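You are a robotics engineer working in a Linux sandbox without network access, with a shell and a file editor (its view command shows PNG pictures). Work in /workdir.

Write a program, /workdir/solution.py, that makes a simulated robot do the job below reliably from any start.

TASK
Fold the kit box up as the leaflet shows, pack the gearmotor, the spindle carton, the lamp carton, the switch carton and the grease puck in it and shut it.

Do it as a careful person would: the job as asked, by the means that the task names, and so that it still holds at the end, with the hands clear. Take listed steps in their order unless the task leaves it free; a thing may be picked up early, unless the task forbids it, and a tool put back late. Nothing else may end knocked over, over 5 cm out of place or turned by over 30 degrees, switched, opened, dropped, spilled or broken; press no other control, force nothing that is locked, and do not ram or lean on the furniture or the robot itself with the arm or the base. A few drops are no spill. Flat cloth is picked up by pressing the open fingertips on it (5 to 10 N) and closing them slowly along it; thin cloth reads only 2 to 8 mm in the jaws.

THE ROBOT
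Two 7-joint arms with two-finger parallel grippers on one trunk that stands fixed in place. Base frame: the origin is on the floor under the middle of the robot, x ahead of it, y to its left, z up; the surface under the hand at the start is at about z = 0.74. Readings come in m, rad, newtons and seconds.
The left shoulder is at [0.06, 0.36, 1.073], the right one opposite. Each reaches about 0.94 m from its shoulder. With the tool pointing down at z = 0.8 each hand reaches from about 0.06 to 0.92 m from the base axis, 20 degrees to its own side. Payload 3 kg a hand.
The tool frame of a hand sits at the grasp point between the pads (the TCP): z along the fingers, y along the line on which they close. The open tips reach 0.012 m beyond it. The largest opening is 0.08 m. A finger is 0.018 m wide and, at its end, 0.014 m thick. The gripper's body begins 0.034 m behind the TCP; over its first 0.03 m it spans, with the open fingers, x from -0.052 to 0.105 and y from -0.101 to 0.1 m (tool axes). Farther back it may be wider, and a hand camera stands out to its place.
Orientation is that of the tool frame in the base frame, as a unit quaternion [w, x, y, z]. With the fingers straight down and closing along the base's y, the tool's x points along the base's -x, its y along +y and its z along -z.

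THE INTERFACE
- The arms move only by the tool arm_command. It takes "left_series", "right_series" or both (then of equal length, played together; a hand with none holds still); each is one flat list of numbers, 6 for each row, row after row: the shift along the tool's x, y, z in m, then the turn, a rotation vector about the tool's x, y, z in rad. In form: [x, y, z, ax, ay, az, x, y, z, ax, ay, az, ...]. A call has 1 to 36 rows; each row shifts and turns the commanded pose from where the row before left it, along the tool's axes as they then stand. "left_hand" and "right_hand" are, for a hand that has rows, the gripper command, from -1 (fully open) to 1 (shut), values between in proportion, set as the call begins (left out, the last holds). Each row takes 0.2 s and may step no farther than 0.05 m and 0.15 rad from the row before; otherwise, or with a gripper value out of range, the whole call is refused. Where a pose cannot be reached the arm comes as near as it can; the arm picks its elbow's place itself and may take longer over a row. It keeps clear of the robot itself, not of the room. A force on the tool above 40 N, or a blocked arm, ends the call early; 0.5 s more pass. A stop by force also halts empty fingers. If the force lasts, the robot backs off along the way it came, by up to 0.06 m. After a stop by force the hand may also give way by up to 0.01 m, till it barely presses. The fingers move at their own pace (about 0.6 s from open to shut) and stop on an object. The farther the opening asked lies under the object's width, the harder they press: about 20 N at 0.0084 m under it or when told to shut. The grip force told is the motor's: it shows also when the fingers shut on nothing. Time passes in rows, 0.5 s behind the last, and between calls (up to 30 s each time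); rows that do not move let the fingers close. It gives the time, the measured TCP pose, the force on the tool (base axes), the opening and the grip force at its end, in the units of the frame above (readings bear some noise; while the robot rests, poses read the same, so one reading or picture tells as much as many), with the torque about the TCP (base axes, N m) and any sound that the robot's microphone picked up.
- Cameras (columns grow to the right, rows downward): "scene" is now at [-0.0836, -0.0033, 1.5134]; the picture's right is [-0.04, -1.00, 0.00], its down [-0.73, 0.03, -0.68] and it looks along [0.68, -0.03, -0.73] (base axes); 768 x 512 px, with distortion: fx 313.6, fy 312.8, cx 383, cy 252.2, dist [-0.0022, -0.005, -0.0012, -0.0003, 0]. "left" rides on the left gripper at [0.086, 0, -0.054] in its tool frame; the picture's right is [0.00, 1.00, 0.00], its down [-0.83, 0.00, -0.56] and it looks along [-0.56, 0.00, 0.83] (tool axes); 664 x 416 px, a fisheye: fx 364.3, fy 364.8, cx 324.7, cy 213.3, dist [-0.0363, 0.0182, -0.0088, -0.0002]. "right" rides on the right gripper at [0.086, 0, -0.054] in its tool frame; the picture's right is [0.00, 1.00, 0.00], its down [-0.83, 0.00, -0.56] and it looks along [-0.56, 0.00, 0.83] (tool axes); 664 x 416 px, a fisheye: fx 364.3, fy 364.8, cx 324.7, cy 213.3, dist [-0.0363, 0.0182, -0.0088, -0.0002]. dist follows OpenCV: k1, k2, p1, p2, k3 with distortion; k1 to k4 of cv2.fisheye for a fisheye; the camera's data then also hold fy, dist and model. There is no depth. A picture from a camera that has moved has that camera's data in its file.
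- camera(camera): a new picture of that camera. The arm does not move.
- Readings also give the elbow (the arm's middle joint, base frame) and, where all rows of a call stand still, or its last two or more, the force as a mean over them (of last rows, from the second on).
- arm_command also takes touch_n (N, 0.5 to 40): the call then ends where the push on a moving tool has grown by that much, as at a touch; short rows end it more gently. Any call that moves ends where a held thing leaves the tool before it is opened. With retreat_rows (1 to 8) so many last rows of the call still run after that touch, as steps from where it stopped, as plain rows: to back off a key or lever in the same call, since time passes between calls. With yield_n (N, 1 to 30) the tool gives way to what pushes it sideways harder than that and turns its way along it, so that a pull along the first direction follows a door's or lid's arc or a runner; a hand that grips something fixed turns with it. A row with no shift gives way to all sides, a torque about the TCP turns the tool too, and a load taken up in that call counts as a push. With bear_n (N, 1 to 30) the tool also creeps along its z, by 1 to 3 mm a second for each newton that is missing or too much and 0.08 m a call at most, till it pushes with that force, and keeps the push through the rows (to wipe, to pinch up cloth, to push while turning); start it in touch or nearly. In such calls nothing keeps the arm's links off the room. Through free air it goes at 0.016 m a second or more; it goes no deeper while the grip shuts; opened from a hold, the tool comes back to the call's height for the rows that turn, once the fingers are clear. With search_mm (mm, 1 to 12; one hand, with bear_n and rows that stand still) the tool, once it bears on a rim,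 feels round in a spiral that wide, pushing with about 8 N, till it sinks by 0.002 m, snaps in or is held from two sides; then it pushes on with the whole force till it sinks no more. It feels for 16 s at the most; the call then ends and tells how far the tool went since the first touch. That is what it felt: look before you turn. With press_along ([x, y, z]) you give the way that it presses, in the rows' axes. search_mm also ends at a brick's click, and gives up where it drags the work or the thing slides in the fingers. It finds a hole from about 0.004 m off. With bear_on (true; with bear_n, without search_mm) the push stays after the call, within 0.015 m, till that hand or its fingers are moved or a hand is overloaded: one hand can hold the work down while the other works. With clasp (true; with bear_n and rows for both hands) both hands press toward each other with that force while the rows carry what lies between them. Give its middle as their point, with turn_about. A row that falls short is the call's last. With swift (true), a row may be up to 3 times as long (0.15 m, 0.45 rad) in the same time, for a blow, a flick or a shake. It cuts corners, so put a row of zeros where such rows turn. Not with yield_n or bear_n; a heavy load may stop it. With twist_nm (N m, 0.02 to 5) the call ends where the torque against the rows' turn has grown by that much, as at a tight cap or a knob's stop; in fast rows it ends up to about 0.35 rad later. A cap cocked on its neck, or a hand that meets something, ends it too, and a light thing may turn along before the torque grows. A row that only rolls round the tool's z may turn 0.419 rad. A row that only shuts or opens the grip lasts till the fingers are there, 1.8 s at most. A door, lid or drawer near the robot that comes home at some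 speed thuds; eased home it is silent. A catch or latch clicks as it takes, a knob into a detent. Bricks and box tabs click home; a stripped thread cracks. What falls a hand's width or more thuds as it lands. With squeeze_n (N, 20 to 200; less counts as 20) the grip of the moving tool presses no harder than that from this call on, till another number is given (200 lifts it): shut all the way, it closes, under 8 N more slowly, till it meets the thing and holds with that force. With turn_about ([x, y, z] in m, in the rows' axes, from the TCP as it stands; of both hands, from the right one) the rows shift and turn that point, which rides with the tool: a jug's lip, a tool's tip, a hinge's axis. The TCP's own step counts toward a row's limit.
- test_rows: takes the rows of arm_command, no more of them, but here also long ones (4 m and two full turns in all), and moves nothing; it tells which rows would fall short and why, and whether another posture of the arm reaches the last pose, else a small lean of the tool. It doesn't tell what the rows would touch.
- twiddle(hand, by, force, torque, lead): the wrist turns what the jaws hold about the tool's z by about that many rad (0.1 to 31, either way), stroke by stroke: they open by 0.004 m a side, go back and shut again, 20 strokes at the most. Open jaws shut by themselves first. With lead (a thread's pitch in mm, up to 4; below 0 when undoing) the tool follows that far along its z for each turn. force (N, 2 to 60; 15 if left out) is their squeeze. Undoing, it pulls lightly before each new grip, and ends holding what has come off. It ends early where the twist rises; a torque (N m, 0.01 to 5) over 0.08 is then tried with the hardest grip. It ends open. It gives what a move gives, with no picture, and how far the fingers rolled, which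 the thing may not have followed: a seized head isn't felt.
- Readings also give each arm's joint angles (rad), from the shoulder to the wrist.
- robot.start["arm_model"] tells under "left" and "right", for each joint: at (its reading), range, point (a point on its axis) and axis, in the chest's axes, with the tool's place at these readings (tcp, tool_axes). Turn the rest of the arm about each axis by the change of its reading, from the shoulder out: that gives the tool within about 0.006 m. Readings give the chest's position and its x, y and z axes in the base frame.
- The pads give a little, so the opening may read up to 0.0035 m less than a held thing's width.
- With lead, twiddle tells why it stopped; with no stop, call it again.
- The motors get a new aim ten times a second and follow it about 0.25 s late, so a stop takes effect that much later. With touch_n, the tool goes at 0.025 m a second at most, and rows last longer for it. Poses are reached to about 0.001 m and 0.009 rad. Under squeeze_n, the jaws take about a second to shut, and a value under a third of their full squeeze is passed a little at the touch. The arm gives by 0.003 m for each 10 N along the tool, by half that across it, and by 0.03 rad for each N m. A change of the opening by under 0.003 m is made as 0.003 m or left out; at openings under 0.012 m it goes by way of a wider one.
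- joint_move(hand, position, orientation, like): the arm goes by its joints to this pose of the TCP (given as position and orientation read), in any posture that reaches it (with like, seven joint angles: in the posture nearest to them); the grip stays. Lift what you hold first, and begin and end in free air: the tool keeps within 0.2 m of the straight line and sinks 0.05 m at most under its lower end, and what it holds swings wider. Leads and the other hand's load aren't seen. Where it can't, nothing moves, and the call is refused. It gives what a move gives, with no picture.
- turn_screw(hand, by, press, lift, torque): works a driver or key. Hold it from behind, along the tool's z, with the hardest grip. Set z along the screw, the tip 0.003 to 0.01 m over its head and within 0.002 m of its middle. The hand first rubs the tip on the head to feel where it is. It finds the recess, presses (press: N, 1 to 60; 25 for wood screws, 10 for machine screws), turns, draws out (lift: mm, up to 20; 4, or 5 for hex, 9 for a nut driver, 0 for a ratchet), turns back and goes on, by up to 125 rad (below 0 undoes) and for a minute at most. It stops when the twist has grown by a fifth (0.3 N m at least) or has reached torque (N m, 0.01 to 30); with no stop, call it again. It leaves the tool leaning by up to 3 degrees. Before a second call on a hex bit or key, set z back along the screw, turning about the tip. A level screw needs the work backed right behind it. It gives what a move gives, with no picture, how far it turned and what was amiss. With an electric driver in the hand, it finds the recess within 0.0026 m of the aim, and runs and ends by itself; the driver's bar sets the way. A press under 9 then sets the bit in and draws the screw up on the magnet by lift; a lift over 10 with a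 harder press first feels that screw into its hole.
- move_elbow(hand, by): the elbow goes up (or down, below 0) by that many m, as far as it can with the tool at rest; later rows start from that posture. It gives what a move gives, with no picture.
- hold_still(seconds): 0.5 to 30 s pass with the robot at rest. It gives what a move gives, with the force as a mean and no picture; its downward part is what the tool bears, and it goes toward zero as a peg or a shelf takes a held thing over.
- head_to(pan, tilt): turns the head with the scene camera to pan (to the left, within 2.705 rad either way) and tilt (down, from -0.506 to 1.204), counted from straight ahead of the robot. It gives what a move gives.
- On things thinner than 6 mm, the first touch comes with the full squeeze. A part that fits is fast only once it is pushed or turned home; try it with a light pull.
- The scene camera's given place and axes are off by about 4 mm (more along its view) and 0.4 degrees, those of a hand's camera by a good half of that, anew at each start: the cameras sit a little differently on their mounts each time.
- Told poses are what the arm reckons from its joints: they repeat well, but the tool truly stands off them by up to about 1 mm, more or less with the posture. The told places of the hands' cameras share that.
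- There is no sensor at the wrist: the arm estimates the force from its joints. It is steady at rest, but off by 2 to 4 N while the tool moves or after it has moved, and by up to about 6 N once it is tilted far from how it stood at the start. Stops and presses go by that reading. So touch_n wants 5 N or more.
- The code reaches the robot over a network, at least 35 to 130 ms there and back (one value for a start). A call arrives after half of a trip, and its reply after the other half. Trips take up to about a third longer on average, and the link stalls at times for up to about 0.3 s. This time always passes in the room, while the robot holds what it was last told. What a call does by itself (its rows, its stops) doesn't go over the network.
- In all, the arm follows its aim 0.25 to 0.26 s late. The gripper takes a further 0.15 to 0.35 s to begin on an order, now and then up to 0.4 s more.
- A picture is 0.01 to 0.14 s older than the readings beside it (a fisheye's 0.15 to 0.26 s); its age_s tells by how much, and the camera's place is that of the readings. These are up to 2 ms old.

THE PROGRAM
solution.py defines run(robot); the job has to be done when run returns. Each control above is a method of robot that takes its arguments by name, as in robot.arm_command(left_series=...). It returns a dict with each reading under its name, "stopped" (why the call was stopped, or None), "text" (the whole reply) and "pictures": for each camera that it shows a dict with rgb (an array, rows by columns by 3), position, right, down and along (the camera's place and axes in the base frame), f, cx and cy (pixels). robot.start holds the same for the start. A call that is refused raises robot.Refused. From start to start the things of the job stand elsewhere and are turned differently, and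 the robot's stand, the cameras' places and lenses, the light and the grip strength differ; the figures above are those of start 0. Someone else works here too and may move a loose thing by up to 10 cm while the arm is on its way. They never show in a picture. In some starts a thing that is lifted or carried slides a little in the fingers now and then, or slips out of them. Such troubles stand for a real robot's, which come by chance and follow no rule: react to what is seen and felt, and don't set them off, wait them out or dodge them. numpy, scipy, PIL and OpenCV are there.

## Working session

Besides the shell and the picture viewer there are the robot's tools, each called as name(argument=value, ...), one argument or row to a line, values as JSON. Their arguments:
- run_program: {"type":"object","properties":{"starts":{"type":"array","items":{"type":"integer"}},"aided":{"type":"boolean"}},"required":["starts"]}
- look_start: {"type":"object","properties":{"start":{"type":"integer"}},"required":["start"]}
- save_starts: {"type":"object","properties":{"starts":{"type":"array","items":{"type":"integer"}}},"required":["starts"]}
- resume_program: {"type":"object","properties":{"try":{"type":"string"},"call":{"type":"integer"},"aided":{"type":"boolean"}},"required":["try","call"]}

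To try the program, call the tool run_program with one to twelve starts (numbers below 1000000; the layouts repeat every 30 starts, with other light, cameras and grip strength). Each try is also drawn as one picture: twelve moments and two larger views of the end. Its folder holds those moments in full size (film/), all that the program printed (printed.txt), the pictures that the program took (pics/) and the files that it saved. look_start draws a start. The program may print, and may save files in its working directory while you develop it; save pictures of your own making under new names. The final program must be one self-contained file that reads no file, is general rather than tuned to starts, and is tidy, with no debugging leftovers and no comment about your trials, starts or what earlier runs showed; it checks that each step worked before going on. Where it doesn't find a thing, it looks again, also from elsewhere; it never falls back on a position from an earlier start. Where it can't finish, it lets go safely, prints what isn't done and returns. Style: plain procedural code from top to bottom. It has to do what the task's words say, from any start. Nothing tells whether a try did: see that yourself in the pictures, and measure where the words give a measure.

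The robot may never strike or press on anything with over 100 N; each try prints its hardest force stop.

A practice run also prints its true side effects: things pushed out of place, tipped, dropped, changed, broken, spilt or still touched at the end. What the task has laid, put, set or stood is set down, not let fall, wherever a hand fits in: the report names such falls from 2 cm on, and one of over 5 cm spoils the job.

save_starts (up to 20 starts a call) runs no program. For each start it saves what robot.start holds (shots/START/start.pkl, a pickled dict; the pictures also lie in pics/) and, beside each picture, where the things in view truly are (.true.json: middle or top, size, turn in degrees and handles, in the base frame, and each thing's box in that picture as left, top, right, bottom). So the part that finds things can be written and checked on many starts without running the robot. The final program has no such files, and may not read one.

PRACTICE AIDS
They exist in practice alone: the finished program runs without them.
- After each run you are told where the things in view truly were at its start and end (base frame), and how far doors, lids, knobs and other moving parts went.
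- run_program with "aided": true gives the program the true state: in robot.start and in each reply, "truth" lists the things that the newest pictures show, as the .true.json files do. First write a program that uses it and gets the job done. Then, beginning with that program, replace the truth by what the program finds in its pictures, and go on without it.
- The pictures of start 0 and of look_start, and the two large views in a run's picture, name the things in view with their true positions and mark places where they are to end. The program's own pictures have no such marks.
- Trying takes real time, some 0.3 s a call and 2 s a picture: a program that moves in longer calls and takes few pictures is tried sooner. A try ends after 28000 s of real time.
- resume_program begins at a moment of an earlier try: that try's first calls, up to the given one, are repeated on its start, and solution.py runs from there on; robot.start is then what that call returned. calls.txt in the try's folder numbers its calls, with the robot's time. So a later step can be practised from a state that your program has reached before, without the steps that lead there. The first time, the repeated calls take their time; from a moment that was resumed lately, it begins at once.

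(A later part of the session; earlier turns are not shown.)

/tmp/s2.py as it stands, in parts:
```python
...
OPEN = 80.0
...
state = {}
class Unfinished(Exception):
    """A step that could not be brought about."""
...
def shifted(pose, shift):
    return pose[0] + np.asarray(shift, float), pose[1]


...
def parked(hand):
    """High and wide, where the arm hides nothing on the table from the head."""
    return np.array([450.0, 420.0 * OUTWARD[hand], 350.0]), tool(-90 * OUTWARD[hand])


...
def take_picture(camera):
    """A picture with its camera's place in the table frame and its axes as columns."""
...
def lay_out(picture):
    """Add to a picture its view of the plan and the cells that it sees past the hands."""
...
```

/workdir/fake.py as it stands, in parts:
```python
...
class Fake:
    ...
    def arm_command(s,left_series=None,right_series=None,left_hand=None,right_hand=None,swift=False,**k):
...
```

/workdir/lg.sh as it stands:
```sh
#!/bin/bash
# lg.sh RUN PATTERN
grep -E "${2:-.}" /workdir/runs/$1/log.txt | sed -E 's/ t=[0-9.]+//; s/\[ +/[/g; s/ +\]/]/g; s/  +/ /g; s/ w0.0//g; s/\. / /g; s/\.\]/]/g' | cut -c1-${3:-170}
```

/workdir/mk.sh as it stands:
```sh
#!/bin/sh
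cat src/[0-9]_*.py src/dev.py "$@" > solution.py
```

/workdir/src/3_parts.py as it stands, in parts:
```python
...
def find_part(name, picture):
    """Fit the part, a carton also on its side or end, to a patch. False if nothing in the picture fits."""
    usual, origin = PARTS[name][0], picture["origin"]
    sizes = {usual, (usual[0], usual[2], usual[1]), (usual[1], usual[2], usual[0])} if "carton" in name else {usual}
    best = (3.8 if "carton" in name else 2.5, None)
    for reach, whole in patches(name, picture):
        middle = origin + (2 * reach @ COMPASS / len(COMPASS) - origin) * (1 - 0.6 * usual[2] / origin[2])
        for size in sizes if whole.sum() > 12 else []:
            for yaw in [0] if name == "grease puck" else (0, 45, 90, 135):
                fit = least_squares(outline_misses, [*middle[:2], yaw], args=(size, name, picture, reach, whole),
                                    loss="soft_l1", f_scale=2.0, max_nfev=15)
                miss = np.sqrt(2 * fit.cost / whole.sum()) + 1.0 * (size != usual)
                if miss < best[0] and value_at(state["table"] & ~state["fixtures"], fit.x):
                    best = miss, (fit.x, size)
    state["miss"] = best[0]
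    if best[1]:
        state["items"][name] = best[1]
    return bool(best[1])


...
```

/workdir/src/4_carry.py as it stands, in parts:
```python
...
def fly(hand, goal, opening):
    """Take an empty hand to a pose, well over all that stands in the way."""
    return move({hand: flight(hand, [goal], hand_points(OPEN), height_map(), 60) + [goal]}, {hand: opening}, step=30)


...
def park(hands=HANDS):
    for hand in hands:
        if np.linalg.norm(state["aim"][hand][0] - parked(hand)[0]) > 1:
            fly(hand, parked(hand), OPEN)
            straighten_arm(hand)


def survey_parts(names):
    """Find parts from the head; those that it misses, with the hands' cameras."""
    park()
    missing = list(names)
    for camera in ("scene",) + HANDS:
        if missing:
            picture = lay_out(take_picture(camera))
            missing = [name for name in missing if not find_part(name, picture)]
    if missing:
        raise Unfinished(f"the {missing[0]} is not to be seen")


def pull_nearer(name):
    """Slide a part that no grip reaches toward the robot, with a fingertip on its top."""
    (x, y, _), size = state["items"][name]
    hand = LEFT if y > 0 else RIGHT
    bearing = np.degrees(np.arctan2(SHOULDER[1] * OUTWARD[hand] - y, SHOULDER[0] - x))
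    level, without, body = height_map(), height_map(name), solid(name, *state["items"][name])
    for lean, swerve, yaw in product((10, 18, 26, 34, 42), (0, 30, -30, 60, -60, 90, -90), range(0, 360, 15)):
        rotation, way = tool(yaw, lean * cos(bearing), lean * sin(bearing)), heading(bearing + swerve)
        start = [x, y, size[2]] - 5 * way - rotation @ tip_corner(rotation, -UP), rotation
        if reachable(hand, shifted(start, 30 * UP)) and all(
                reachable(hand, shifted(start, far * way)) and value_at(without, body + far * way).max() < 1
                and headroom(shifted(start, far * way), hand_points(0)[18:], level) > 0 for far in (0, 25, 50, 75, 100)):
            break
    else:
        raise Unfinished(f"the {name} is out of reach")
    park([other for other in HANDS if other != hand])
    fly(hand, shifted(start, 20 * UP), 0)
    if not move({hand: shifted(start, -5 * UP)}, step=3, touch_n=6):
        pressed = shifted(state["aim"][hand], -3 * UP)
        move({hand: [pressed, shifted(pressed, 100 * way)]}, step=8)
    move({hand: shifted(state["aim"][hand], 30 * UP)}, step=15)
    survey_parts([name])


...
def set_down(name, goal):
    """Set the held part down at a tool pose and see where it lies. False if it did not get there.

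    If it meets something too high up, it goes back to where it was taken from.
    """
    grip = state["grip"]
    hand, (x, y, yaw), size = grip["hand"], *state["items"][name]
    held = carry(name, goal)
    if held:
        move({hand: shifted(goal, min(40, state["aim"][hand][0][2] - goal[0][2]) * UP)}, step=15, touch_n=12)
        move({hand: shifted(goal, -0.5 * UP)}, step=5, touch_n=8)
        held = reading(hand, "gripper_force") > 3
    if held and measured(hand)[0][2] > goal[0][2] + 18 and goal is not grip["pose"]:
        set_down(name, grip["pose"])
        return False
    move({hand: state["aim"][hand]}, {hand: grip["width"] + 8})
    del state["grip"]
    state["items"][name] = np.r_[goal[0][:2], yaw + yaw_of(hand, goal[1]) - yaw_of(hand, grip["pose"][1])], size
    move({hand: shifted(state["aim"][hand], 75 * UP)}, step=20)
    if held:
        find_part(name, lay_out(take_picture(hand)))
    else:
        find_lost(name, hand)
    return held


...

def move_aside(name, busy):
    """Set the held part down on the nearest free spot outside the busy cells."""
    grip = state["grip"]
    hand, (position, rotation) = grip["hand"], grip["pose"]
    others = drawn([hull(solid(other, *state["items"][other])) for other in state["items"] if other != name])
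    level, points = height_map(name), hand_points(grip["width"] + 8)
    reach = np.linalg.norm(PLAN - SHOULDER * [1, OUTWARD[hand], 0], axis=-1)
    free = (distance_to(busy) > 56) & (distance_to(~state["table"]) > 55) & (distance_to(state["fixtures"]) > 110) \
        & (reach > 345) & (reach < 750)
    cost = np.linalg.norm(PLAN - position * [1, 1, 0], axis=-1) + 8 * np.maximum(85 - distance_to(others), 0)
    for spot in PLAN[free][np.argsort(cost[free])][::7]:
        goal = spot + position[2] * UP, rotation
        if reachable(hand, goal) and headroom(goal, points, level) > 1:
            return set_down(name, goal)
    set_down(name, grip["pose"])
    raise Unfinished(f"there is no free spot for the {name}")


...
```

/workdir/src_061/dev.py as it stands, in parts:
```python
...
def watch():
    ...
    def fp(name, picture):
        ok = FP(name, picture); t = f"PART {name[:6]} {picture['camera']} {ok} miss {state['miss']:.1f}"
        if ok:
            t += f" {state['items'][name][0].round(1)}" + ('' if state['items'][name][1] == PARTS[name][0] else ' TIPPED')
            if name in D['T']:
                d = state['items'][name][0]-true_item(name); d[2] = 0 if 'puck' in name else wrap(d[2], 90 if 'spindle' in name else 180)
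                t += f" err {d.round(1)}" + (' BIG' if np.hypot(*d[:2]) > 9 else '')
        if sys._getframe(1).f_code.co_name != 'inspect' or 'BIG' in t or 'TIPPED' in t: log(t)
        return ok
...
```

```bash
cd /workdir && python3 - <<'E'
p='src/3_parts.py'; s=open(p).read()
s=s.replace('    state["miss"] = best[0]\n','')
open(p,'w').write(s)
p='src/dev.py'; s=open(p).read()
s=s.replace(" {ok} miss {state['miss']:.1f}\""," {ok}\"")
open(p,'w').write(s)
p='src/4_carry.py'; s=open(p).read()
a=s.index('def survey_parts('); b=s.index('def pull_nearer(')
s=s[:a]+'''def survey_parts(names):
    """Find parts from the head; those that it misses, with the hands' cameras from two places each."""
    park()
    missing = list(names)
    for ahead, camera in [(0, "scene"), *product((0, 220), HANDS)]:
        if ahead:
            fly(camera, shifted(parked(camera), [ahead, 0, 0]), OPEN)
        picture = lay_out(take_picture(camera))
        missing = [name for name in missing if not find_part(name, picture)]
        if not missing:
            return
    raise Unfinished(f"the {missing[0]} is not to be seen")


'''+s[b:]
a=s.index('    if held:\n        find_part(name, lay_out'); b=s.index('def move_aside(')
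s=s[:a]+'''    if not find_part(name, lay_out(take_picture(hand))) and not held:
        survey_parts([name])
    return held


'''+s[b:]
open(p,'w').write(s)
E
./mk.sh x2.py; sed -n '/^def set_down/,/^def move_aside/p' src/4_carry.py; python3 d5.py "[18,24]" 1 | cut -c1-250
```

```text
def set_down(name, goal):
    """Set the held part down at a tool pose and see where it lies. False if it did not get there.

    If it meets something too high up, it goes back to where it was taken from.
    """
    grip = state["grip"]
    hand, (x, y, yaw), size = grip["hand"], *state["items"][name]
    held = carry(name, goal)
    if held:
        move({hand: shifted(goal, min(40, state["aim"][hand][0][2] - goal[0][2]) * UP)}, step=15, touch_n=12)
        move({hand: shifted(goal, -0.5 * UP)}, step=5, touch_n=8)
        held = reading(hand, "gripper_force") > 3
    if held and measured(hand)[0][2] > goal[0][2] + 18 and goal is not grip["pose"]:
        set_down(name, grip["pose"])
        return False
    move({hand: state["aim"][hand]}, {hand: grip["width"] + 8})
    del state["grip"]
    state["items"][name] = np.r_[goal[0][:2], yaw + yaw_of(hand, goal[1]) - yaw_of(hand, grip["pose"][1])], size
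    move({hand: shifted(state["aim"][hand], 75 * UP)}, step=20)
    if not find_part(name, lay_out(take_picture(hand))) and not held:
        survey_parts([name])
    return held


def move_aside(name, busy):
244 pull_nearer:862 aa 480 ha 549 hh 999 tab 18 lim 17 q6 6 err 2 BAD [-0.1 -0.5 -0.   2.5 -0.   1.1 -1.7] [ 0.2  1.1 -0.1  1.4  0.1  0.1 -0.9]
The box is folded, packed and shut.
18 x0 477 st 587,-110 gap 78 aa25 ha41 hh11 tab13 lim17 ERR1 n 338 t 655 spiR>97^40:0/11 geaL>31^33:0/8 geaL^92:5/67 spiR^100:5/33 PULL[-90.  43.   0.] lean34 lamR/12>190^40:0/17 lamR^98:5/26 swiR^95:7/32 greL^95:10/78
The box is folded, packed and shut.
24 x0 324 st 564,-110 gap 81 aa24 ha45 hh11 tab13 lim12  n 344 t 642 greL>95^36:0/11 spiR>80^40:0/10 lamR>233^73:6/17 geaL^92:7/53 spiR^100:5/30 lamR^98:11/33 swiR^95:4/26 greL^95:4/62
TOT [ 69  74 514] 16
```

run_program(
  starts=[84,89,90,99,102,111,118,103],
  aided=true,
)

```text
start 84: the program ran to its end; ended at 855 s after 409 calls; force stops 5, the hardest at 44 N; side effects: none; picture: runs/071_start84/film.png
truly, at the start (base frame, m): kit box middle [0.528, -0.038, 0.741], turned 15.0 degrees; gearmotor middle [0.399, 0.391, 0.756], turned -67.0 degrees; kit box inside top [0.528, -0.036, 0.743], turned 15.0 degrees; spindle carton middle [0.581, -0.391, 0.757], turned 77.0 degrees; lamp carton middle [0.425, -0.29, 0.756], turned 136.0 degrees; switch carton middle [0.446, -0.423, 0.751], turned 41.0 degrees; grease puck middle [0.696, 0.256, 0.755], turned -133.0 degrees; kit box right lid wing middle [0.571, 0.232, 0.741], turned to 0.0 degrees (shut 90.0, open 0.0); kit box right back ear middle [0.612, 0.114, 0.741], turned to 0.0 degrees (shut 90.0, open 0.0); kit box lid middle [0.465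, 0.2, 0.741], turned to 0.0 degrees (shut 90.0, open 0.0); kit box back wall middle [0.496, 0.084, 0.741], turned to -0.0 degrees (shut 90.0, open 0.0); kit box lid flap middle [0.435, 0.312, 0.741], turned to 0.0 degrees (shut 90.0, open 0.0); kit box left front ear middle [0.444, -0.192, 0.741], turned to -0.0 degrees (shut 90.0, open 0.0); kit box inner wall middle [0.574, -0.212, 0.741], turned to 0.0 degrees (shut 90.0, open 0.0); kit box wall top middle [0.567, -0.186, 0.741], turned to 0.0 degrees (shut 90.0, open 0.0); kit box left lid wing middle [0.357, 0.175, 0.741], turned to 0.0 degrees (shut 90.0, open 0.0)
truly, at the end (base frame, m): kit box wall top middle [0.576, -0.21, 0.79], turned to 88.8 degrees (shut 90.0, open 0.0); kit box front wall middle [0.576, -0.214, 0.766], turned to 89.4 degrees (shut 90.0, open 0.0); kit box inner wall middle [0.576, -0.207, 0.766], turned to 90.3 degrees (shut 90.0, open 0.0); kit box left side middle [0.477, -0.114, 0.766], turned to 89.5 degrees (shut 90.0, open 0.0); kit box left lid wing middle [0.483, -0.11, 0.768], turned to 94.8 degrees (shut 90.0, open 0.0)
truly, parts that move: kit box right lid wing turns from 90 (shut) to 0 (open) degrees: 0 at the start, 0 to 172 on the way, 96.9 at the end; kit box right back ear turns from 90 (shut) to 0 (open) degrees: 0 at the start, -36.4 to 168.9 on the way, 89.5 at the end; kit box lid turns from 90 (shut) to 0 (open) degrees: 0 at the start, -3.1 to 93.8 on the way, 93.8 at the end; kit box back wall turns from 90 (shut) to 0 (open) degrees: -0 at the start, -0.1 to 90.6 on the way, 87.5 at the end; kit box lid flap turns from 90 (shut) to 0 (open) degrees: 0 at the start, 0 to 123.3 on the way, 86 at the end; kit box left front ear turns from 90 (shut) to 0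 (open) degrees: -0 at the start, -27.5 to 169.1 on the way, 89.6 at the end; kit box inner wall turns from 90 (shut) to 0 (open) degrees: 0 at the start, 0 to 108.9 on the way, 90.3 at the end; kit box wall top turns from 90 (shut) to 0 (open) degrees: 0 at the start, -0.1 to 98 on the way, 88.8 at the end
The box is folded, packed and shut.

start 89: the program ran to its end; ended at 818 s after 410 calls; force stops 1, the hardest at 40 N; side effects: none; picture: runs/071_start89/film.png
truly, at the start (base frame, m): kit box middle [0.512, -0.147, 0.741], turned -18.0 degrees; gearmotor middle [0.425, 0.279, 0.756], turned 83.0 degrees; kit box inside top [0.512, -0.146, 0.743], turned -18.0 degrees; spindle carton middle [0.555, -0.59, 0.757], turned 141.0 degrees; lamp carton middle [0.416, -0.402, 0.756], turned -89.0 degrees; switch carton middle [0.573, -0.462, 0.751], turned -117.0 degrees; grease puck middle [0.704, 0.255, 0.755], turned 72.0 degrees; kit box inner wall middle [0.456, -0.319, 0.741], turned to 0.0 degrees (shut 90.0, open 0.0); kit box wall top middle [0.464, -0.293, 0.741], turned to 0.0 degrees (shut 90.0, open 0.0); kit box front wall middle [0.473, -0.267, 0.741], turned to -0.0 degrees (shut 90.0, open 0.0); kit box right front ear middle [0.587, -0.306, 0.741], turned to -0.0 degrees (shut 90.0, open 0.0); kit box left back ear middle [0.436, 0.009, 0.741], turned to 0.0 degrees (shut 90.0, open 0.0); kit box left front ear middle [0.358, -0.231, 0.741], turned to -0.0 degrees (shut 90.0, open 0.0); kit box left lid wing middle [0.483, 0.124, 0.741], turned to 0.0 degrees (shut 90.0, open 0.0); kit box left side middle [0.397, -0.11, 0.741], turned to 0.0 degrees (shut 90.0, open 0.0); kit box back wall middle [0.551, -0.028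, 0.741], turned to -0.0 degrees (shut 90.0, open 0.0)
truly, at the end (base frame, m): kit box wall top middle [0.564, -0.208, 0.79], turned to 88.0 degrees (shut 90.0, open 0.0); kit box front wall middle [0.564, -0.212, 0.766], turned to 89.4 degrees (shut 90.0, open 0.0); kit box inner wall middle [0.564, -0.205, 0.766], turned to 91.2 degrees (shut 90.0, open 0.0); kit box left side middle [0.467, -0.11, 0.766], turned to 89.9 degrees (shut 90.0, open 0.0); kit box left lid wing middle [0.473, -0.106, 0.769], turned to 94.8 degrees (shut 90.0, open 0.0)
truly, parts that move: kit box inner wall turns from 90 (shut) to 0 (open) degrees: 0 at the start, 0 to 109.5 on the way, 91.2 at the end; kit box wall top turns from 90 (shut) to 0 (open) degrees: 0 at the start, -0.1 to 96.7 on the way, 88 at the end; kit box front wall turns from 90 (shut) to 0 (open) degrees: -0 at the start, -0 to 90.3 on the way, 89.4 at the end; kit box right front ear turns from 90 (shut) to 0 (open) degrees: -0 at the start, -32.2 to 168.6 on the way, 89.6 at the end; kit box left back ear turns from 90 (shut) to 0 (open) degrees: 0 at the start, -24.4 to 171.4 on the way, 89.4 at the end; kit box left front ear turns from 90 (shut) to 0 (open) degrees: -0 at the start, -24.4 to 167.8 on the way, 89.6 at the end; kit box left lid wing turns from 90 (shut) to 0 (open) degrees: 0 at the start, 0 to 169.3 on the way, 94.8 at the end; kit box left side turns from 90 (shut) to 0 (open) degrees: 0 at the start, 0 to 145.1 on the way, 89.9 at the end
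The box is folded, packed and shut.

start 90: the program ran to its end; ended at 847 s after 426 calls; force stops 1, the hardest at 40 N; side effects: none; picture: runs/071_start90/film.png
truly, at the start (base frame, m): kit box middle [0.569, -0.083, 0.741], turned -26.0 degrees; gearmotor middle [0.513, 0.371, 0.756], turned 122.0 degrees; kit box inside top [0.57, -0.082, 0.743], turned -26.0 degrees; spindle carton middle [0.825, -0.374, 0.757], turned -79.0 degrees; lamp carton middle [0.492, -0.538, 0.756], turned -132.0 degrees; switch carton middle [0.437, -0.423, 0.751], turned -100.0 degrees; grease puck middle [0.609, 0.35, 0.755], turned -113.0 degrees; kit box inner wall middle [0.489, -0.245, 0.741], turned to 0.0 degrees (shut 90.0, open 0.0); kit box wall top middle [0.501, -0.221, 0.741], turned to -0.0 degrees (shut 90.0, open 0.0); kit box front wall middle [0.513, -0.196, 0.741], turned to -0.0 degrees (shut 90.0, open 0.0); kit box left front ear middle [0.405, -0.144, 0.741], turned to -0.0 degrees (shut 90.0, open 0.0); kit box right front ear middle [0.621, -0.251, 0.741], turned to -0.0 degrees (shut 90.0, open 0.0); kit box lid middle [0.678, 0.137, 0.741], turned to 0.0 degrees (shut 90.0, open 0.0); kit box back wall middle [0.625, 0.029, 0.741], turned to -0.0 degrees (shut 90.0, open 0.0); kit box left lid wing middle [0.58, 0.189, 0.741], turned to 0.0 degrees (shut 90.0, open 0.0); kit box right lid wing middle [0.779, 0.091, 0.741], turned to 0.0 degrees (shut 90.0, open 0.0)
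truly, at the end (base frame, m): kit box middle [0.558, -0.113, 0.741], turned 1.0 degrees; kit box wall top middle [0.559, -0.212, 0.79], turned to 88.7 degrees (shut 90.0, open 0.0); kit box front wall middle [0.559, -0.215, 0.766], turned to 89.4 degrees (shut 90.0, open 0.0); kit box inner wall middle [0.559, -0.208, 0.766], turned to 90.4 degrees (shut 90.0, open 0.0); kit box lid flap middle [0.559, -0.204, 0.766], turned to 86.1 degrees (shut 90.0, open 0.0); kit box left side middle [0.461, -0.115, 0.766], turned to 89.7 degrees (shut 90.0, open 0.0); kit box left lid wing middle [0.467, -0.111, 0.769], turned to 95.1 degrees (shut 90.0, open 0.0); kit box lid middle [0.557, -0.106, 0.788], turned to 93.6 degrees (shut 90.0, open 0.0)
truly, parts that move: kit box inner wall turns from 90 (shut) to 0 (open) degrees: 0 at the start, 0 to 108.1 on the way, 90.4 at the end; kit box wall top turns from 90 (shut) to 0 (open) degrees: -0 at the start, -0.1 to 97.3 on the way, 88.7 at the end; kit box front wall turns from 90 (shut) to 0 (open) degrees: -0 at the start, -0 to 89.9 on the way, 89.4 at the end; kit box left front ear turns from 90 (shut) to 0 (open) degrees: -0 at the start, -22.1 to 171.1 on the way, 89.6 at the end; kit box right front ear turns from 90 (shut) to 0 (open) degrees: -0 at the start, -34.2 to 166.5 on the way, 89.6 at the end; kit box lid turns from 90 (shut) to 0 (open) degrees: 0 at the start, -0.8 to 93.6 on the way, 93.6 at the end; kit box back wall turns from 90 (shut) to 0 (open) degrees: -0 at the start, -0.3 to 90.6 on the way, 87.5 at the end; kit box left lid wing turns from 90 (shut) to 0 (open) degrees: 0 at the start, 0 to 171.4 on the way, 95.1 at the end
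The box is folded, packed and shut.

start 99: the program ran to its end; ended at 871 s after 423 calls; force stops 1, the hardest at 40 N; side effects: none; picture: runs/071_start99/film.png
truly, at the start (base frame, m): kit box middle [0.631, 0.027, 0.741], turned -13.0 degrees; gearmotor middle [0.516, 0.28, 0.756], turned 52.0 degrees; kit box inside top [0.632, 0.028, 0.743], turned -13.0 degrees; spindle carton middle [0.48, -0.311, 0.757], turned -129.0 degrees; lamp carton middle [0.814, -0.309, 0.756], turned -85.0 degrees; switch carton middle [0.587, -0.251, 0.751], turned -97.0 degrees; grease puck middle [0.475, 0.424, 0.755], turned 33.0 degrees; kit box left lid wing middle [0.579, 0.295, 0.741], turned to 0.0 degrees (shut 90.0, open 0.0); kit box left back ear middle [0.542, 0.176, 0.741], turned to 0.0 degrees (shut 90.0, open 0.0); kit box lid middle [0.686, 0.267, 0.741], turned to 0.0 degrees (shut 90.0, open 0.0); kit box inner wall middle [0.591, -0.149, 0.741], turned to 0.0 degrees (shut 90.0, open 0.0); kit box back wall middle [0.659, 0.149, 0.741], turned to -0.0 degrees (shut 90.0, open 0.0); kit box left side middle [0.514, 0.054, 0.741], turned to 0.0 degrees (shut 90.0, open 0.0); kit box wall top middle [0.597, -0.123, 0.741], turned to -0.0 degrees (shut 90.0, open 0.0); kit box front wall middle [0.603, -0.096, 0.741], turned to -0.0 degrees (shut 90.0, open 0.0); kit box lid flap middle [0.712, 0.38, 0.741], turned to 0.0 degrees (shut 90.0, open 0.0)
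truly, at the end (base frame, m): kit box wall top middle [0.597, -0.21, 0.79], turned to 87.7 degrees (shut 90.0, open 0.0); kit box front wall middle [0.597, -0.214, 0.766], turned to 89.4 degrees (shut 90.0, open 0.0); kit box inner wall middle [0.597, -0.207, 0.766], turned to 91.5 degrees (shut 90.0, open 0.0); kit box lid flap middle [0.597, -0.202, 0.767], turned to 86.3 degrees (shut 90.0, open 0.0); kit box left side middle [0.5, -0.113, 0.766], turned to 89.6 degrees (shut 90.0, open 0.0)
truly, parts that move: kit box left lid wing turns from 90 (shut) to 0 (open) degrees: 0 at the start, 0 to 169.7 on the way, 95.1 at the end; kit box left back ear turns from 90 (shut) to 0 (open) degrees: 0 at the start, -23.5 to 172 on the way, 89.4 at the end; kit box lid turns from 90 (shut) to 0 (open) degrees: 0 at the start, 0 to 93.4 on the way, 93.4 at the end; kit box inner wall turns from 90 (shut) to 0 (open) degrees: 0 at the start, 0 to 109.3 on the way, 91.5 at the end; kit box back wall turns from 90 (shut) to 0 (open) degrees: -0 at the start, -0.1 to 90.5 on the way, 87.5 at the end; kit box left side turns from 90 (shut) to 0 (open) degrees: 0 at the start, 0 to 144.7 on the way, 89.6 at the end; kit box wall top turns from 90 (shut) to 0 (open) degrees: -0 at the start, -0.1 to 97.5 on the way, 87.7 at the end; kit box front wall turns from 90 (shut) to 0 (open) degrees: -0 at the start, -0 to 90.1 on the way, 89.4 at the end
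The box is folded, packed and shut.

start 102: the program ran to its end; ended at 440 s after 203 calls; force stops 2, the hardest at 40 N; side effects: none; picture: runs/071_start102/film.png
truly, at the start (base frame, m): kit box middle [0.676, 0.009, 0.741], turned -1.0 degrees; gearmotor middle [0.598, 0.456, 0.756], turned -113.0 degrees; kit box inside top [0.676, 0.01, 0.743], turned -1.0 degrees; spindle carton middle [0.894, -0.302, 0.757], turned -16.0 degrees; lamp carton middle [0.626, -0.419, 0.756], turned -158.0 degrees; switch carton middle [0.529, -0.249, 0.751], turned 161.0 degrees; grease puck middle [0.725, 0.458, 0.755], turned -149.0 degrees; kit box inner wall middle [0.673, -0.171, 0.741], turned to 0.0 degrees (shut 90.0, open 0.0); kit box wall top middle [0.673, -0.144, 0.741], turned to -0.0 degrees (shut 90.0, open 0.0); kit box left lid wing middle [0.57, 0.26, 0.741], turned to 0.0 degrees (shut 90.0, open 0.0); kit box left back ear middle [0.558, 0.136, 0.741], turned to 0.0 degrees (shut 90.0, open 0.0); kit box left front ear middle [0.553, -0.117, 0.741], turned to -0.0 degrees (shut 90.0, open 0.0); kit box front wall middle [0.674, -0.117, 0.741], turned to -0.0 degrees (shut 90.0, open 0.0); kit box lid middle [0.681, 0.255, 0.741], turned to 0.0 degrees (shut 90.0, open 0.0); kit box back wall middle [0.678, 0.134, 0.741], turned to -0.0 degrees (shut 90.0, open 0.0); kit box right front ear middle [0.794, -0.121, 0.741], turned to -0.0 degrees (shut 90.0, open 0.0)
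truly, at the end (base frame, m): kit box middle [0.605, -0.109, 0.741], turned -3.0 degrees; gearmotor middle [0.598, 0.456, 0.756], turned -113.0 degrees; kit box inside top [0.605, -0.107, 0.743], turned -3.0 degrees; spindle carton middle [0.894, -0.302, 0.757], turned -16.0 degrees; lamp carton middle [0.685, -0.418, 0.756], turned -158.0 degrees; switch carton middle [0.505, -0.416, 0.751], turned 160.0 degrees; grease puck middle [0.725, 0.458, 0.755], turned -149.0 degrees; kit box wall top middle [0.601, -0.207, 0.79], turned to 82.2 degrees (shut 90.0, open 0.0); kit box front wall middle [0.601, -0.211, 0.766], turned to 89.4 degrees (shut 90.0, open 0.0); kit box inner wall middle [0.601, -0.203, 0.767], turned to 96.9 degrees (shut 90.0, open 0.0); kit box lid flap middle [0.622, 0.253, 0.742], turned to 0.1 degrees (shut 90.0, open 0.0)
truly, parts that move: kit box inner wall turns from 90 (shut) to 0 (open) degrees: 0 at the start, 0 to 109.4 on the way, 96.9 at the end; kit box wall top turns from 90 (shut) to 0 (open) degrees: -0 at the start, -0.1 to 96.3 on the way, 82.2 at the end; kit box left lid wing turns from 90 (shut) to 0 (open) degrees: 0 at the start, 0 to 0.2 on the way, 0.2 at the end; kit box left back ear turns from 90 (shut) to 0 (open) degrees: 0 at the start, -27.9 to 172 on the way, 89.1 at the end; kit box left front ear turns from 90 (shut) to 0 (open) degrees: -0 at the start, -27.9 to 172 on the way, 89.6 at the end; kit box front wall turns from 90 (shut) to 0 (open) degrees: -0 at the start, -0.1 to 90.5 on the way, 89.4 at the end; kit box lid turns from 90 (shut) to 0 (open) degrees: 0 at the start, 0 to 0.2 on the way, -0 at the end; kit box back wall turns from 90 (shut) to 0 (open) degrees: -0 at the start, -0.2 to 0.9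 on the way, 0 at the end
Stopped: the far wing would not stay folded. Not done: folding the box, packing the parts, shutting the box.

start 111: the program ran to its end; ended at 932 s after 431 calls; force stops 2, the hardest at 40 N; side effects: none; picture: runs/071_start111/film.png
truly, at the start (base frame, m): kit box middle [0.58, 0.054, 0.741], turned -22.0 degrees; gearmotor middle [0.463, 0.318, 0.756], turned -94.0 degrees; kit box inside top [0.58, 0.055, 0.743], turned -22.0 degrees; spindle carton middle [0.493, -0.187, 0.757], turned -93.0 degrees; lamp carton middle [0.517, -0.283, 0.756], turned -141.0 degrees; switch carton middle [0.611, -0.326, 0.751], turned 143.0 degrees; grease puck middle [0.531, 0.453, 0.755], turned -6.0 degrees; kit box inner wall middle [0.512, -0.113, 0.741], turned to 0.0 degrees (shut 90.0, open 0.0); kit box wall top middle [0.522, -0.088, 0.741], turned to 0.0 degrees (shut 90.0, open 0.0); kit box front wall middle [0.532, -0.063, 0.741], turned to -0.0 degrees (shut 90.0, open 0.0); kit box right front ear middle [0.643, -0.11, 0.741], turned to -0.0 degrees (shut 90.0, open 0.0); kit box left back ear middle [0.515, 0.215, 0.741], turned to 0.0 degrees (shut 90.0, open 0.0); kit box left lid wing middle [0.571, 0.327, 0.741], turned to 0.0 degrees (shut 90.0, open 0.0); kit box left front ear middle [0.42, -0.019, 0.741], turned to -0.0 degrees (shut 90.0, open 0.0); kit box back wall middle [0.627, 0.17, 0.741], turned to -0.0 degrees (shut 90.0, open 0.0); kit box left side middle [0.468, 0.099, 0.741], turned to 0.0 degrees (shut 90.0, open 0.0)
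truly, at the end (base frame, m): kit box wall top middle [0.601, -0.211, 0.79], turned to 87.6 degrees (shut 90.0, open 0.0); kit box front wall middle [0.601, -0.214, 0.766], turned to 89.4 degrees (shut 90.0, open 0.0); kit box inner wall middle [0.601, -0.207, 0.766], turned to 91.5 degrees (shut 90.0, open 0.0); kit box lid flap middle [0.6, -0.203, 0.767], turned to 86.3 degrees (shut 90.0, open 0.0); kit box left side middle [0.502, -0.115, 0.766], turned to 89.7 degrees (shut 90.0, open 0.0); kit box left lid wing middle [0.508, -0.11, 0.769], turned to 95.8 degrees (shut 90.0, open 0.0)
truly, parts that move: kit box inner wall turns from 90 (shut) to 0 (open) degrees: 0 at the start, 0 to 108.9 on the way, 91.5 at the end; kit box wall top turns from 90 (shut) to 0 (open) degrees: 0 at the start, -0.1 to 97.6 on the way, 87.6 at the end; kit box front wall turns from 90 (shut) to 0 (open) degrees: -0 at the start, -0 to 90.1 on the way, 89.4 at the end; kit box right front ear turns from 90 (shut) to 0 (open) degrees: -0 at the start, -28.7 to 168.4 on the way, 89.6 at the end; kit box left back ear turns from 90 (shut) to 0 (open) degrees: 0 at the start, -28.1 to 172 on the way, 89.4 at the end; kit box left lid wing turns from 90 (shut) to 0 (open) degrees: 0 at the start, 0 to 170.6 on the way, 95.8 at the end; kit box left front ear turns from 90 (shut) to 0 (open) degrees: -0 at the start, -28.1 to 171.9 on the way, 89.6 at the end; kit box back wall turns from 90 (shut) to 0 (open) degrees: -0 at the start, -0.3 to 90.5 on the way, 87.5 at the end
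The box is folded, packed and shut.

start 118: the program ran to its end; ended at 894 s after 459 calls; force stops 5, the hardest at 40 N; side effects: none; picture: runs/071_start118/film.png
truly, at the start (base frame, m): kit box middle [0.58, 0.03, 0.741], turned 24.0 degrees; gearmotor middle [0.631, 0.571, 0.756], turned 158.0 degrees; kit box inside top [0.579, 0.032, 0.743], turned 24.0 degrees; spindle carton middle [0.601, -0.292, 0.757], turned -104.0 degrees; lamp carton middle [0.734, -0.274, 0.756], turned 124.0 degrees; switch carton middle [0.497, -0.436, 0.751], turned -33.0 degrees; grease puck middle [0.824, 0.378, 0.755], turned 159.0 degrees; kit box left front ear middle [0.522, -0.135, 0.741], turned to -0.0 degrees (shut 90.0, open 0.0); kit box right lid wing middle [0.58, 0.303, 0.741], turned to 0.0 degrees (shut 90.0, open 0.0); kit box lid middle [0.48, 0.255, 0.741], turned to 0.0 degrees (shut 90.0, open 0.0); kit box inner wall middle [0.653, -0.134, 0.741], turned to 0.0 degrees (shut 90.0, open 0.0); kit box wall top middle [0.642, -0.11, 0.741], turned to -0.0 degrees (shut 90.0, open 0.0); kit box right back ear middle [0.639, 0.193, 0.741], turned to 0.0 degrees (shut 90.0, open 0.0); kit box front wall middle [0.631, -0.085, 0.741], turned to -0.0 degrees (shut 90.0, open 0.0); kit box left side middle [0.47, -0.019, 0.741], turned to 0.0 degrees (shut 90.0, open 0.0); kit box back wall middle [0.529, 0.145, 0.741], turned to -0.0 degrees (shut 90.0, open 0.0)
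truly, at the end (base frame, m): kit box middle [0.542, -0.111, 0.741], turned -1.0 degrees; kit box wall top middle [0.541, -0.209, 0.79], turned to 89.6 degrees (shut 90.0, open 0.0); kit box front wall middle [0.541, -0.213, 0.766], turned to 89.4 degrees (shut 90.0, open 0.0); kit box inner wall middle [0.541, -0.205, 0.766], turned to 89.6 degrees (shut 90.0, open 0.0); kit box lid flap middle [0.541, -0.201, 0.766], turned to 86.2 degrees (shut 90.0, open 0.0); kit box lid middle [0.542, -0.104, 0.788], turned to 93.5 degrees (shut 90.0, open 0.0); kit box left side middle [0.445, -0.11, 0.766], turned to 89.8 degrees (shut 90.0, open 0.0); kit box left lid wing middle [0.452, -0.106, 0.769], turned to 96.1 degrees (shut 90.0, open 0.0)
truly, parts that move: kit box left front ear turns from 90 (shut) to 0 (open) degrees: -0 at the start, -27.9 to 170.1 on the way, 89.6 at the end; kit box right lid wing turns from 90 (shut) to 0 (open) degrees: 0 at the start, 0 to 172 on the way, 96.9 at the end; kit box lid turns from 90 (shut) to 0 (open) degrees: 0 at the start, 0 to 93.5 on the way, 93.5 at the end; kit box inner wall turns from 90 (shut) to 0 (open) degrees: 0 at the start, 0 to 108.7 on the way, 89.6 at the end; kit box wall top turns from 90 (shut) to 0 (open) degrees: -0 at the start, -0.1 to 97.3 on the way, 89.6 at the end; kit box right back ear turns from 90 (shut) to 0 (open) degrees: 0 at the start, -45.3 to 169.9 on the way, 89.4 at the end; kit box front wall turns from 90 (shut) to 0 (open) degrees: -0 at the start, -0 to 89.9 on the way, 89.4 at the end; kit box left side turns from 90 (shut) to 0 (open) degrees: 0 at the start, 0 to 146.8 on the way, 89.8 at the end
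The box is folded, packed and shut.

start 103: the program ran to its end; ended at 691 s after 346 calls; force stops 3, the hardest at 40 N; side effects: none; picture: runs/071_start103/film.png
truly, at the start (base frame, m): kit box middle [0.666, -0.117, 0.741], turned 24.0 degrees; gearmotor middle [0.585, 0.347, 0.756], turned 139.0 degrees; kit box inside top [0.665, -0.115, 0.743], turned 24.0 degrees; spindle carton middle [0.653, -0.45, 0.757], turned 177.0 degrees; lamp carton middle [0.703, -0.516, 0.756], turned 179.0 degrees; switch carton middle [0.542, -0.384, 0.751], turned 110.0 degrees; grease puck middle [0.73, 0.21, 0.755], turned -46.0 degrees; kit box left lid wing middle [0.463, 0.066, 0.741], turned to 0.0 degrees (shut 90.0, open 0.0); kit box lid middle [0.565, 0.108, 0.741], turned to 0.0 degrees (shut 90.0, open 0.0); kit box left back ear middle [0.505, -0.052, 0.741], turned to 0.0 degrees (shut 90.0, open 0.0); kit box left front ear middle [0.608, -0.282, 0.741], turned to -0.0 degrees (shut 90.0, open 0.0); kit box back wall middle [0.614, -0.002, 0.741], turned to -0.0 degrees (shut 90.0, open 0.0); kit box lid flap middle [0.518, 0.214, 0.741], turned to 0.0 degrees (shut 90.0, open 0.0); kit box inner wall middle [0.739, -0.281, 0.741], turned to 0.0 degrees (shut 90.0, open 0.0); kit box right lid wing middle [0.665, 0.156, 0.741], turned to 0.0 degrees (shut 90.0, open 0.0); kit box wall top middle [0.728, -0.257, 0.741], turned to 0.0 degrees (shut 90.0, open 0.0)
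truly, at the end (base frame, m): kit box middle [0.61, -0.111, 0.741], turned 2.0 degrees; gearmotor middle [0.57, -0.068, 0.759], turned 92.0 degrees; kit box inside top [0.609, -0.109, 0.743], turned 2.0 degrees; spindle carton middle [0.644, -0.058, 0.76], turned -178.0 degrees; lamp carton middle [0.658, -0.154, 0.759], turned -88.0 degrees; switch carton middle [0.559, -0.155, 0.754], turned 2.0 degrees; grease puck middle [0.707, 0.182, 0.755], turned -71.0 degrees; kit box lid flap middle [0.597, 0.2, 0.879], turned to 63.8 degrees (shut 90.0, open 0.0); kit box wall top middle [0.613, -0.209, 0.79], turned to 87.9 degrees (shut 90.0, open 0.0); kit box left lid wing middle [0.511, 0.107, 0.829], turned to 95.7 degrees (shut 90.0, open 0.0); kit box front wall middle [0.614, -0.213, 0.766], turned to 89.4 degrees (shut 90.0, open 0.0); kit box inner wall middle [0.613, -0.206, 0.766], turned to 91.2 degrees (shut 90.0, open 0.0); kit box lid middle [0.6, 0.117, 0.811], turned to 2.1 degrees (shut 90.0, open 0.0); kit box left side middle [0.513, -0.115, 0.766], turned to 89.5 degrees (shut 90.0, open 0.0)
truly, parts that move: kit box left lid wing turns from 90 (shut) to 0 (open) degrees: 0 at the start, 0 to 169.5 on the way, 95.7 at the end; kit box lid turns from 90 (shut) to 0 (open) degrees: 0 at the start, 0 to 11.6 on the way, 2.1 at the end; kit box left back ear turns from 90 (shut) to 0 (open) degrees: 0 at the start, -27.9 to 172 on the way, 89.1 at the end; kit box left front ear turns from 90 (shut) to 0 (open) degrees: -0 at the start, -27.9 to 171.9 on the way, 89.6 at the end; kit box back wall turns from 90 (shut) to 0 (open) degrees: -0 at the start, -0.3 to 89.5 on the way, 27.5 at the end; kit box lid flap turns from 90 (shut) to 0 (open)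 degrees: 0 at the start, 0 to 122.6 on the way, 63.8 at the end; kit box inner wall turns from 90 (shut) to 0 (open) degrees: 0 at the start, 0 to 109.3 on the way, 91.2 at the end; kit box right lid wing turns from 90 (shut) to 0 (open) degrees: 0 at the start, 0 to 172 on the way, 97.3 at the end
Stopped: the grease puck is out of reach. Not done: packing the parts, shutting the box.
```

```bash
cd /workdir; ./lg.sh 071_start102 '.' 200 | sed -n '/roll_front/,$p' | grep -v "inspect\|pic " | head -70; echo; ./lg.sh 071_start103 'PART grease|NOT|STOP' 200
```

```text
[132] roll_front_wall:1190 l:[-7.4 165.1 21.5] F[0 0 0] w80.1 r:[-0.1 -232.7 27.1] F[1 2 0] w43.9 
[133] roll_front_wall:1191 l:[-7.4 164.5 15.5] F[-6 4 20] w80.1 
[134] roll_front_wall:1192 r:[-0.7 -136.9 97] F[-2 2 0] w43.9 
[135] roll_front_wall:1193 r:[-0.3 -99.2 54.6] F[-2 3 8] w44.2 
[136] roll_front_wall:1194 r:[-0.4 -96.3 25.4] F[-2 2 3] w44.2 
[137] roll_front_wall:1195 r:[-0.8 -91.9 24.1] F[-3 0 2] w24.7 g3 
[138] lock_front_wall:1218 l:[-6.5 164.8 15.7] F[-4 4 16] w80.1 r:[-0.3 -97.5 26.3] F[-1 -6 6] w11.2 g21 
[139] lock_front_wall:1222 r:[-0.4 -99.5 26.2] F[0 3 -2] w8.8 g38 
[140] lock_front_wall:1223 l:[-6.2 165.3 28.9] F[1 1 -2] w80.1 r:[0.1 -101.8 26.4] F[0 1 -2] w9.1 g39 
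[141] lock_front_wall:1226 r:[0.3 -101.7 26.4] F[-3 1 6] w9.1 g20 
[142] lock_front_wall:1227 r:[1 -101.3 23.2] F[-2 0 13] w9.4 g20 heard: click, click
[143] lock_front_wall:1228 r:[1 -101.5 23.2] F[1 1 -1] w30.2 
[144] lock_front_wall:1229 r:[-0.1 -101.3 26.1] F[-2 2 -2] w30.2 
[145] roll_front_wall:1203 r:[0 -101.3 25.9] F[-2 2 -2] w30.2 
[146] roll_front_wall:1204 l:[-6.5 165.3 104] F[0 1 -2] w80.1 r:[0.4 -101.4 106.2] F[0 3 -1] w30.2 
BOX q0.89 [602.7 -109.5 -2.8] err [-2.3 0.5 0.2] fs=88/89 ns=90/89
[153] fold_panel:1040 l:[146.3 265.5 33.4] F[1 1 -1] r:[-65.9 248.6 23.4] F[-1 0 -1] 
[154] fold_panel:1041 l:[145.8 265 23] F[1 2 2] r:[-65.4 249.3 17.3] F[-5 -2 19] 
[155] fold_panel:1043 l:[136.6 265.4 31.6] F[1 1 -1] 
[156] fold_panel:1045 l:[130.3 265 23.3] F[1 1 0] 
[157] fold_panel:1057 l:[116 264.6 55.6] F[1 1 -1] 
[158] fold_panel:1060 l:[134.1 263.1 28.5] F[1 1 1] 
[159] fold_panel:1072 l:[58.6 263 26.8] F[0 1 1] 
[160] fold_panel:1075 hold_still 
[161] fold_panel:1078 l:[106 264 67.6] F[0 1 0] 
[162] let_go:1010 r:[-66.3 248.7 38] F[0 2 -1] 
BOX q0.87 [602.8 -109.3 -2.8] err [-2.2 -0.3 0.2] fw=6/0
[169] fold_panel:1040 l:[145.6 265.9 33.6] F[0 1 0] r:[-65.8 248.9 23.2] F[2 0 -1] 
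[170] fold_panel:1041 l:[144.8 265.8 23.1] F[0 0 1] r:[-65.3 249.5 17.2] F[-6 -2 19] 
[171] fold_panel:1043 l:[135.5 265.4 31.1] F[1 1 0] 
[172] fold_panel:1045 l:[129.6 264.6 24.2] F[1 1 0] 
[173] fold_panel:1057 l:[115 265.2 56.5] F[0 0 0] 
[174] fold_panel:1060 l:[133 264 29.3] F[0 1 0] 
[175] fold_panel:1072 l:[57.6 263.7 27.4] F[0 1 1] 
[176] fold_panel:1075 hold_still 
[177] fold_panel:1078 l:[105 264 67.7] F[0 2 -1] 
[178] let_go:1010 r:[-65.4 248.5 37.7] F[-2 1 -2] 
BOX q0.88 [603 -108.9 -2.8] err [-2 0.1 0.2] fw=5/0
[185] fold_panel:1040 l:[145.7 265.6 33.7] F[0 1 0] r:[-65.9 248.7 23.6] F[-1 2 -1] 
[186] fold_panel:1041 l:[145.2 265.5 23.5] F[0 1 2] r:[-65.5 249.1 17.1] F[-6 -4 18] 
[187] fold_panel:1043 l:[135.8 265.6 31.7] F[1 1 0] 
[188] fold_panel:1045 l:[129.4 265.3 24.6] F[2 1 0] 
[189] fold_panel:1057 l:[116.1 265.9 57] F[2 -1 -1] 
[190] fold_panel:1060 l:[133.2 264.2 29] F[0 1 0] 
[191] fold_panel:1072 l:[58 263.7 27.4] F[-1 1 0] 
[192] fold_panel:1075 hold_still 
[193] fold_panel:1078 l:[104.9 264.9 67.3] F[-1 2 -1] 
[194] let_go:1010 r:[-66.3 248 37.6] F[1 1 0] 
BOX q0.88 [603.2 -108.8 -2.8] err [-1.8 0.2 0.2] fw=6/0
[201] withdraw:1507 l:[-24.1 339.2 243.8] F[0 1 0] w79.6 r:[1.2 -171.2 235.2] F[0 1 -2] w79.6 
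[202] withdraw:1508 l:[-180.2 522 357.1] F[0 -1 -1] w79.6 r:[-138.5 -317.9 349.5] F[1 1 0] w79.6 
[203] withdraw:1508 l:[-179.9 521.8 357] F[0 -1 -1] w79.6 r:[-138.4 -317.9 349.7] F[1 1 0] w79.6 

PART grease scene True [732.3 208.2 -18] err [2.3 -1.8 0]
PART grease left True [730.5 208.4 6.3] err [0.5 -1.6 0]
[17] set_down:917 l:[287.8 370.1 36] F[-1 0 2] w40.0 g17 STOP stopped in row 3 (left hand): the force on the tool changed by as much as was asked; the commanded p 
PART grease left True [777.1 335.8 -18.1] err [-0.9 -0.2 0]
[60] slide_flat_card:1403 l:[-143.3 171.5 13.6] F[0 0 1] r:[109.1 -181.3 14.8] F[2 -1 -1] STOP stopped in row 5 (left hand): the force on the tool passed its limit at 40 N (the readings are from 
[118] sweep_ear:1115 l:[-63 113.8 41.2] F[1 0 2] STOP stopped in row 18 (right hand): the force on the tool passed its limit at 40 N (the readings are fro 
[167] lock_front_wall:1218 l:[-5.4 164.2 16] F[0 -2 1] w80.0 r:[-0.5 -97.6 26.5] F[0 0 5] w9.0 g35 STOP stopped in row 1 (left hand): the force on the tool passed its limit at 40 N (the readings are f
[264] set_down:917 l:[-36.4 45.9 19.7] F[0 2 2] w49.0 g21 STOP stopped in row 7 (left hand): the force on the tool changed by as much as was asked; the commanded p 
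[282] set_down:917 r:[38.1 52.7 26.9] F[0 2 2] w53.2 g10 STOP stopped in row 6 (right hand): the force on the tool changed by as much as was asked; the commanded 
[300] set_down:917 r:[49.2 -42.3 26.4] F[1 1 0] w31.5 g10 STOP stopped in row 9 (right hand): the force on the tool changed by as much as was asked; the commanded 
PART grease left True [777.4 334.6 5.4] err [-0.6 -1.4 0]
[335] carry:796 l:[185.3 276.1 126.3] F[-1 0 0] w36.5 STOP stopped in row 11 (left hand): the held thing left the tool; the commanded pose is now the measured heard: thud
PART grease left True [706.3 181.9 -1380] err [-0.7 -0.1 0]
```

```bash
cd /workdir && sed -n 134,146p runs/071_start102/calls.txt | cut -c1-260; ./lg.sh 071_start99 'roll_front|lock_front' 200; head -3 runs/071_start102/calls.txt | cut -c1-200
```

```text
134 283.6 s arm_command
135 288.0 s arm_command
136 292.4 s arm_command
137 293.7 s arm_command
138 295.2 s arm_command
139 296.4 s arm_command
140 297.8 s arm_command
141 298.8 s arm_command
142 301.6 s arm_command
143 303.2 s arm_command
144 306.6 s arm_command
145 307.4 s arm_command
146 309.2 s arm_command
[207] roll_front_wall:1190 l:[-7.5 165.1 18.9] F[2 2 2] w80.0 r:[0.3 -232 27.4] F[-1 0 0] w43.6 
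[208] roll_front_wall:1191 l:[-7.6 164.8 15] F[-8 5 22] w80.0 
[209] roll_front_wall:1192 r:[0.1 -137.2 96.5] F[-2 -2 0] w43.3 
[210] roll_front_wall:1193 r:[0.1 -99.3 54.2] F[-2 2 7] w44.1 
[211] roll_front_wall:1194 r:[0.3 -97 25.4] F[0 2 3] w43.9 
[212] roll_front_wall:1195 r:[-0.4 -91.1 24.1] F[0 3 1] w27.0 
[213] lock_front_wall:1218 l:[-6.9 164.5 15] F[-6 4 22] w80.0 r:[-0.1 -93.9 24.7] F[1 1 4] w21.5 g20 
[214] lock_front_wall:1222 r:[-0.3 -95.1 24.7] F[2 3 3] w19.1 g20 
[215] lock_front_wall:1222 r:[-0.3 -95.5 24.9] F[2 6 2] w18.3 g18 
[216] lock_front_wall:1222 r:[-0.5 -98.1 25.3] F[-2 3 5] w13.8 g22 
[217] lock_front_wall:1222 r:[-0.6 -99 25.3] F[-3 6 5] w11.8 g17 
[218] lock_front_wall:1222 r:[-0.3 -100.9 25.2] F[0 7 5] w9.1 g24 
[219] lock_front_wall:1223 l:[-8.7 165.8 16.6] F[2 3 -2] w80.0 r:[0.2 -98.8 25.2] F[1 -1 2] w9.1 g24 
[220] lock_front_wall:1226 r:[0.4 -98.5 25.2] F[-2 -3 11] w9.1 g24 
[221] lock_front_wall:1227 r:[0.9 -98.1 24] F[-6 -2 25] w9.2 g23 heard: click, click
[222] lock_front_wall:1228 r:[0.7 -98.5 23.9] F[0 1 1] w30.2 
[223] lock_front_wall:1229 r:[-0 -97.8 23.8] F[0 0 -1] w30.2 
[224] roll_front_wall:1203 r:[-0 -97.8 23.7] F[0 0 -1] w30.2 
[225] roll_front_wall:1204 l:[-8.1 165.7 92.8] F[3 2 -3] w80.0 r:[0.6 -97.7 103.5] F[0 0 0] w30.2 
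1 1.1 s head_to
2 4.5 s arm_command
3 5.3 s arm_command
```

```bash
cd /workdir && cat > solution.py <<'E'
def run(robot):
    print(repr(robot.start["text"][:1500]), robot.start["stopped"])
    print(robot.arm_command(right_series=[0, -0.002, 0, 0, 0, 0])["text"][:1500])
E
```

```text
(no output)
```

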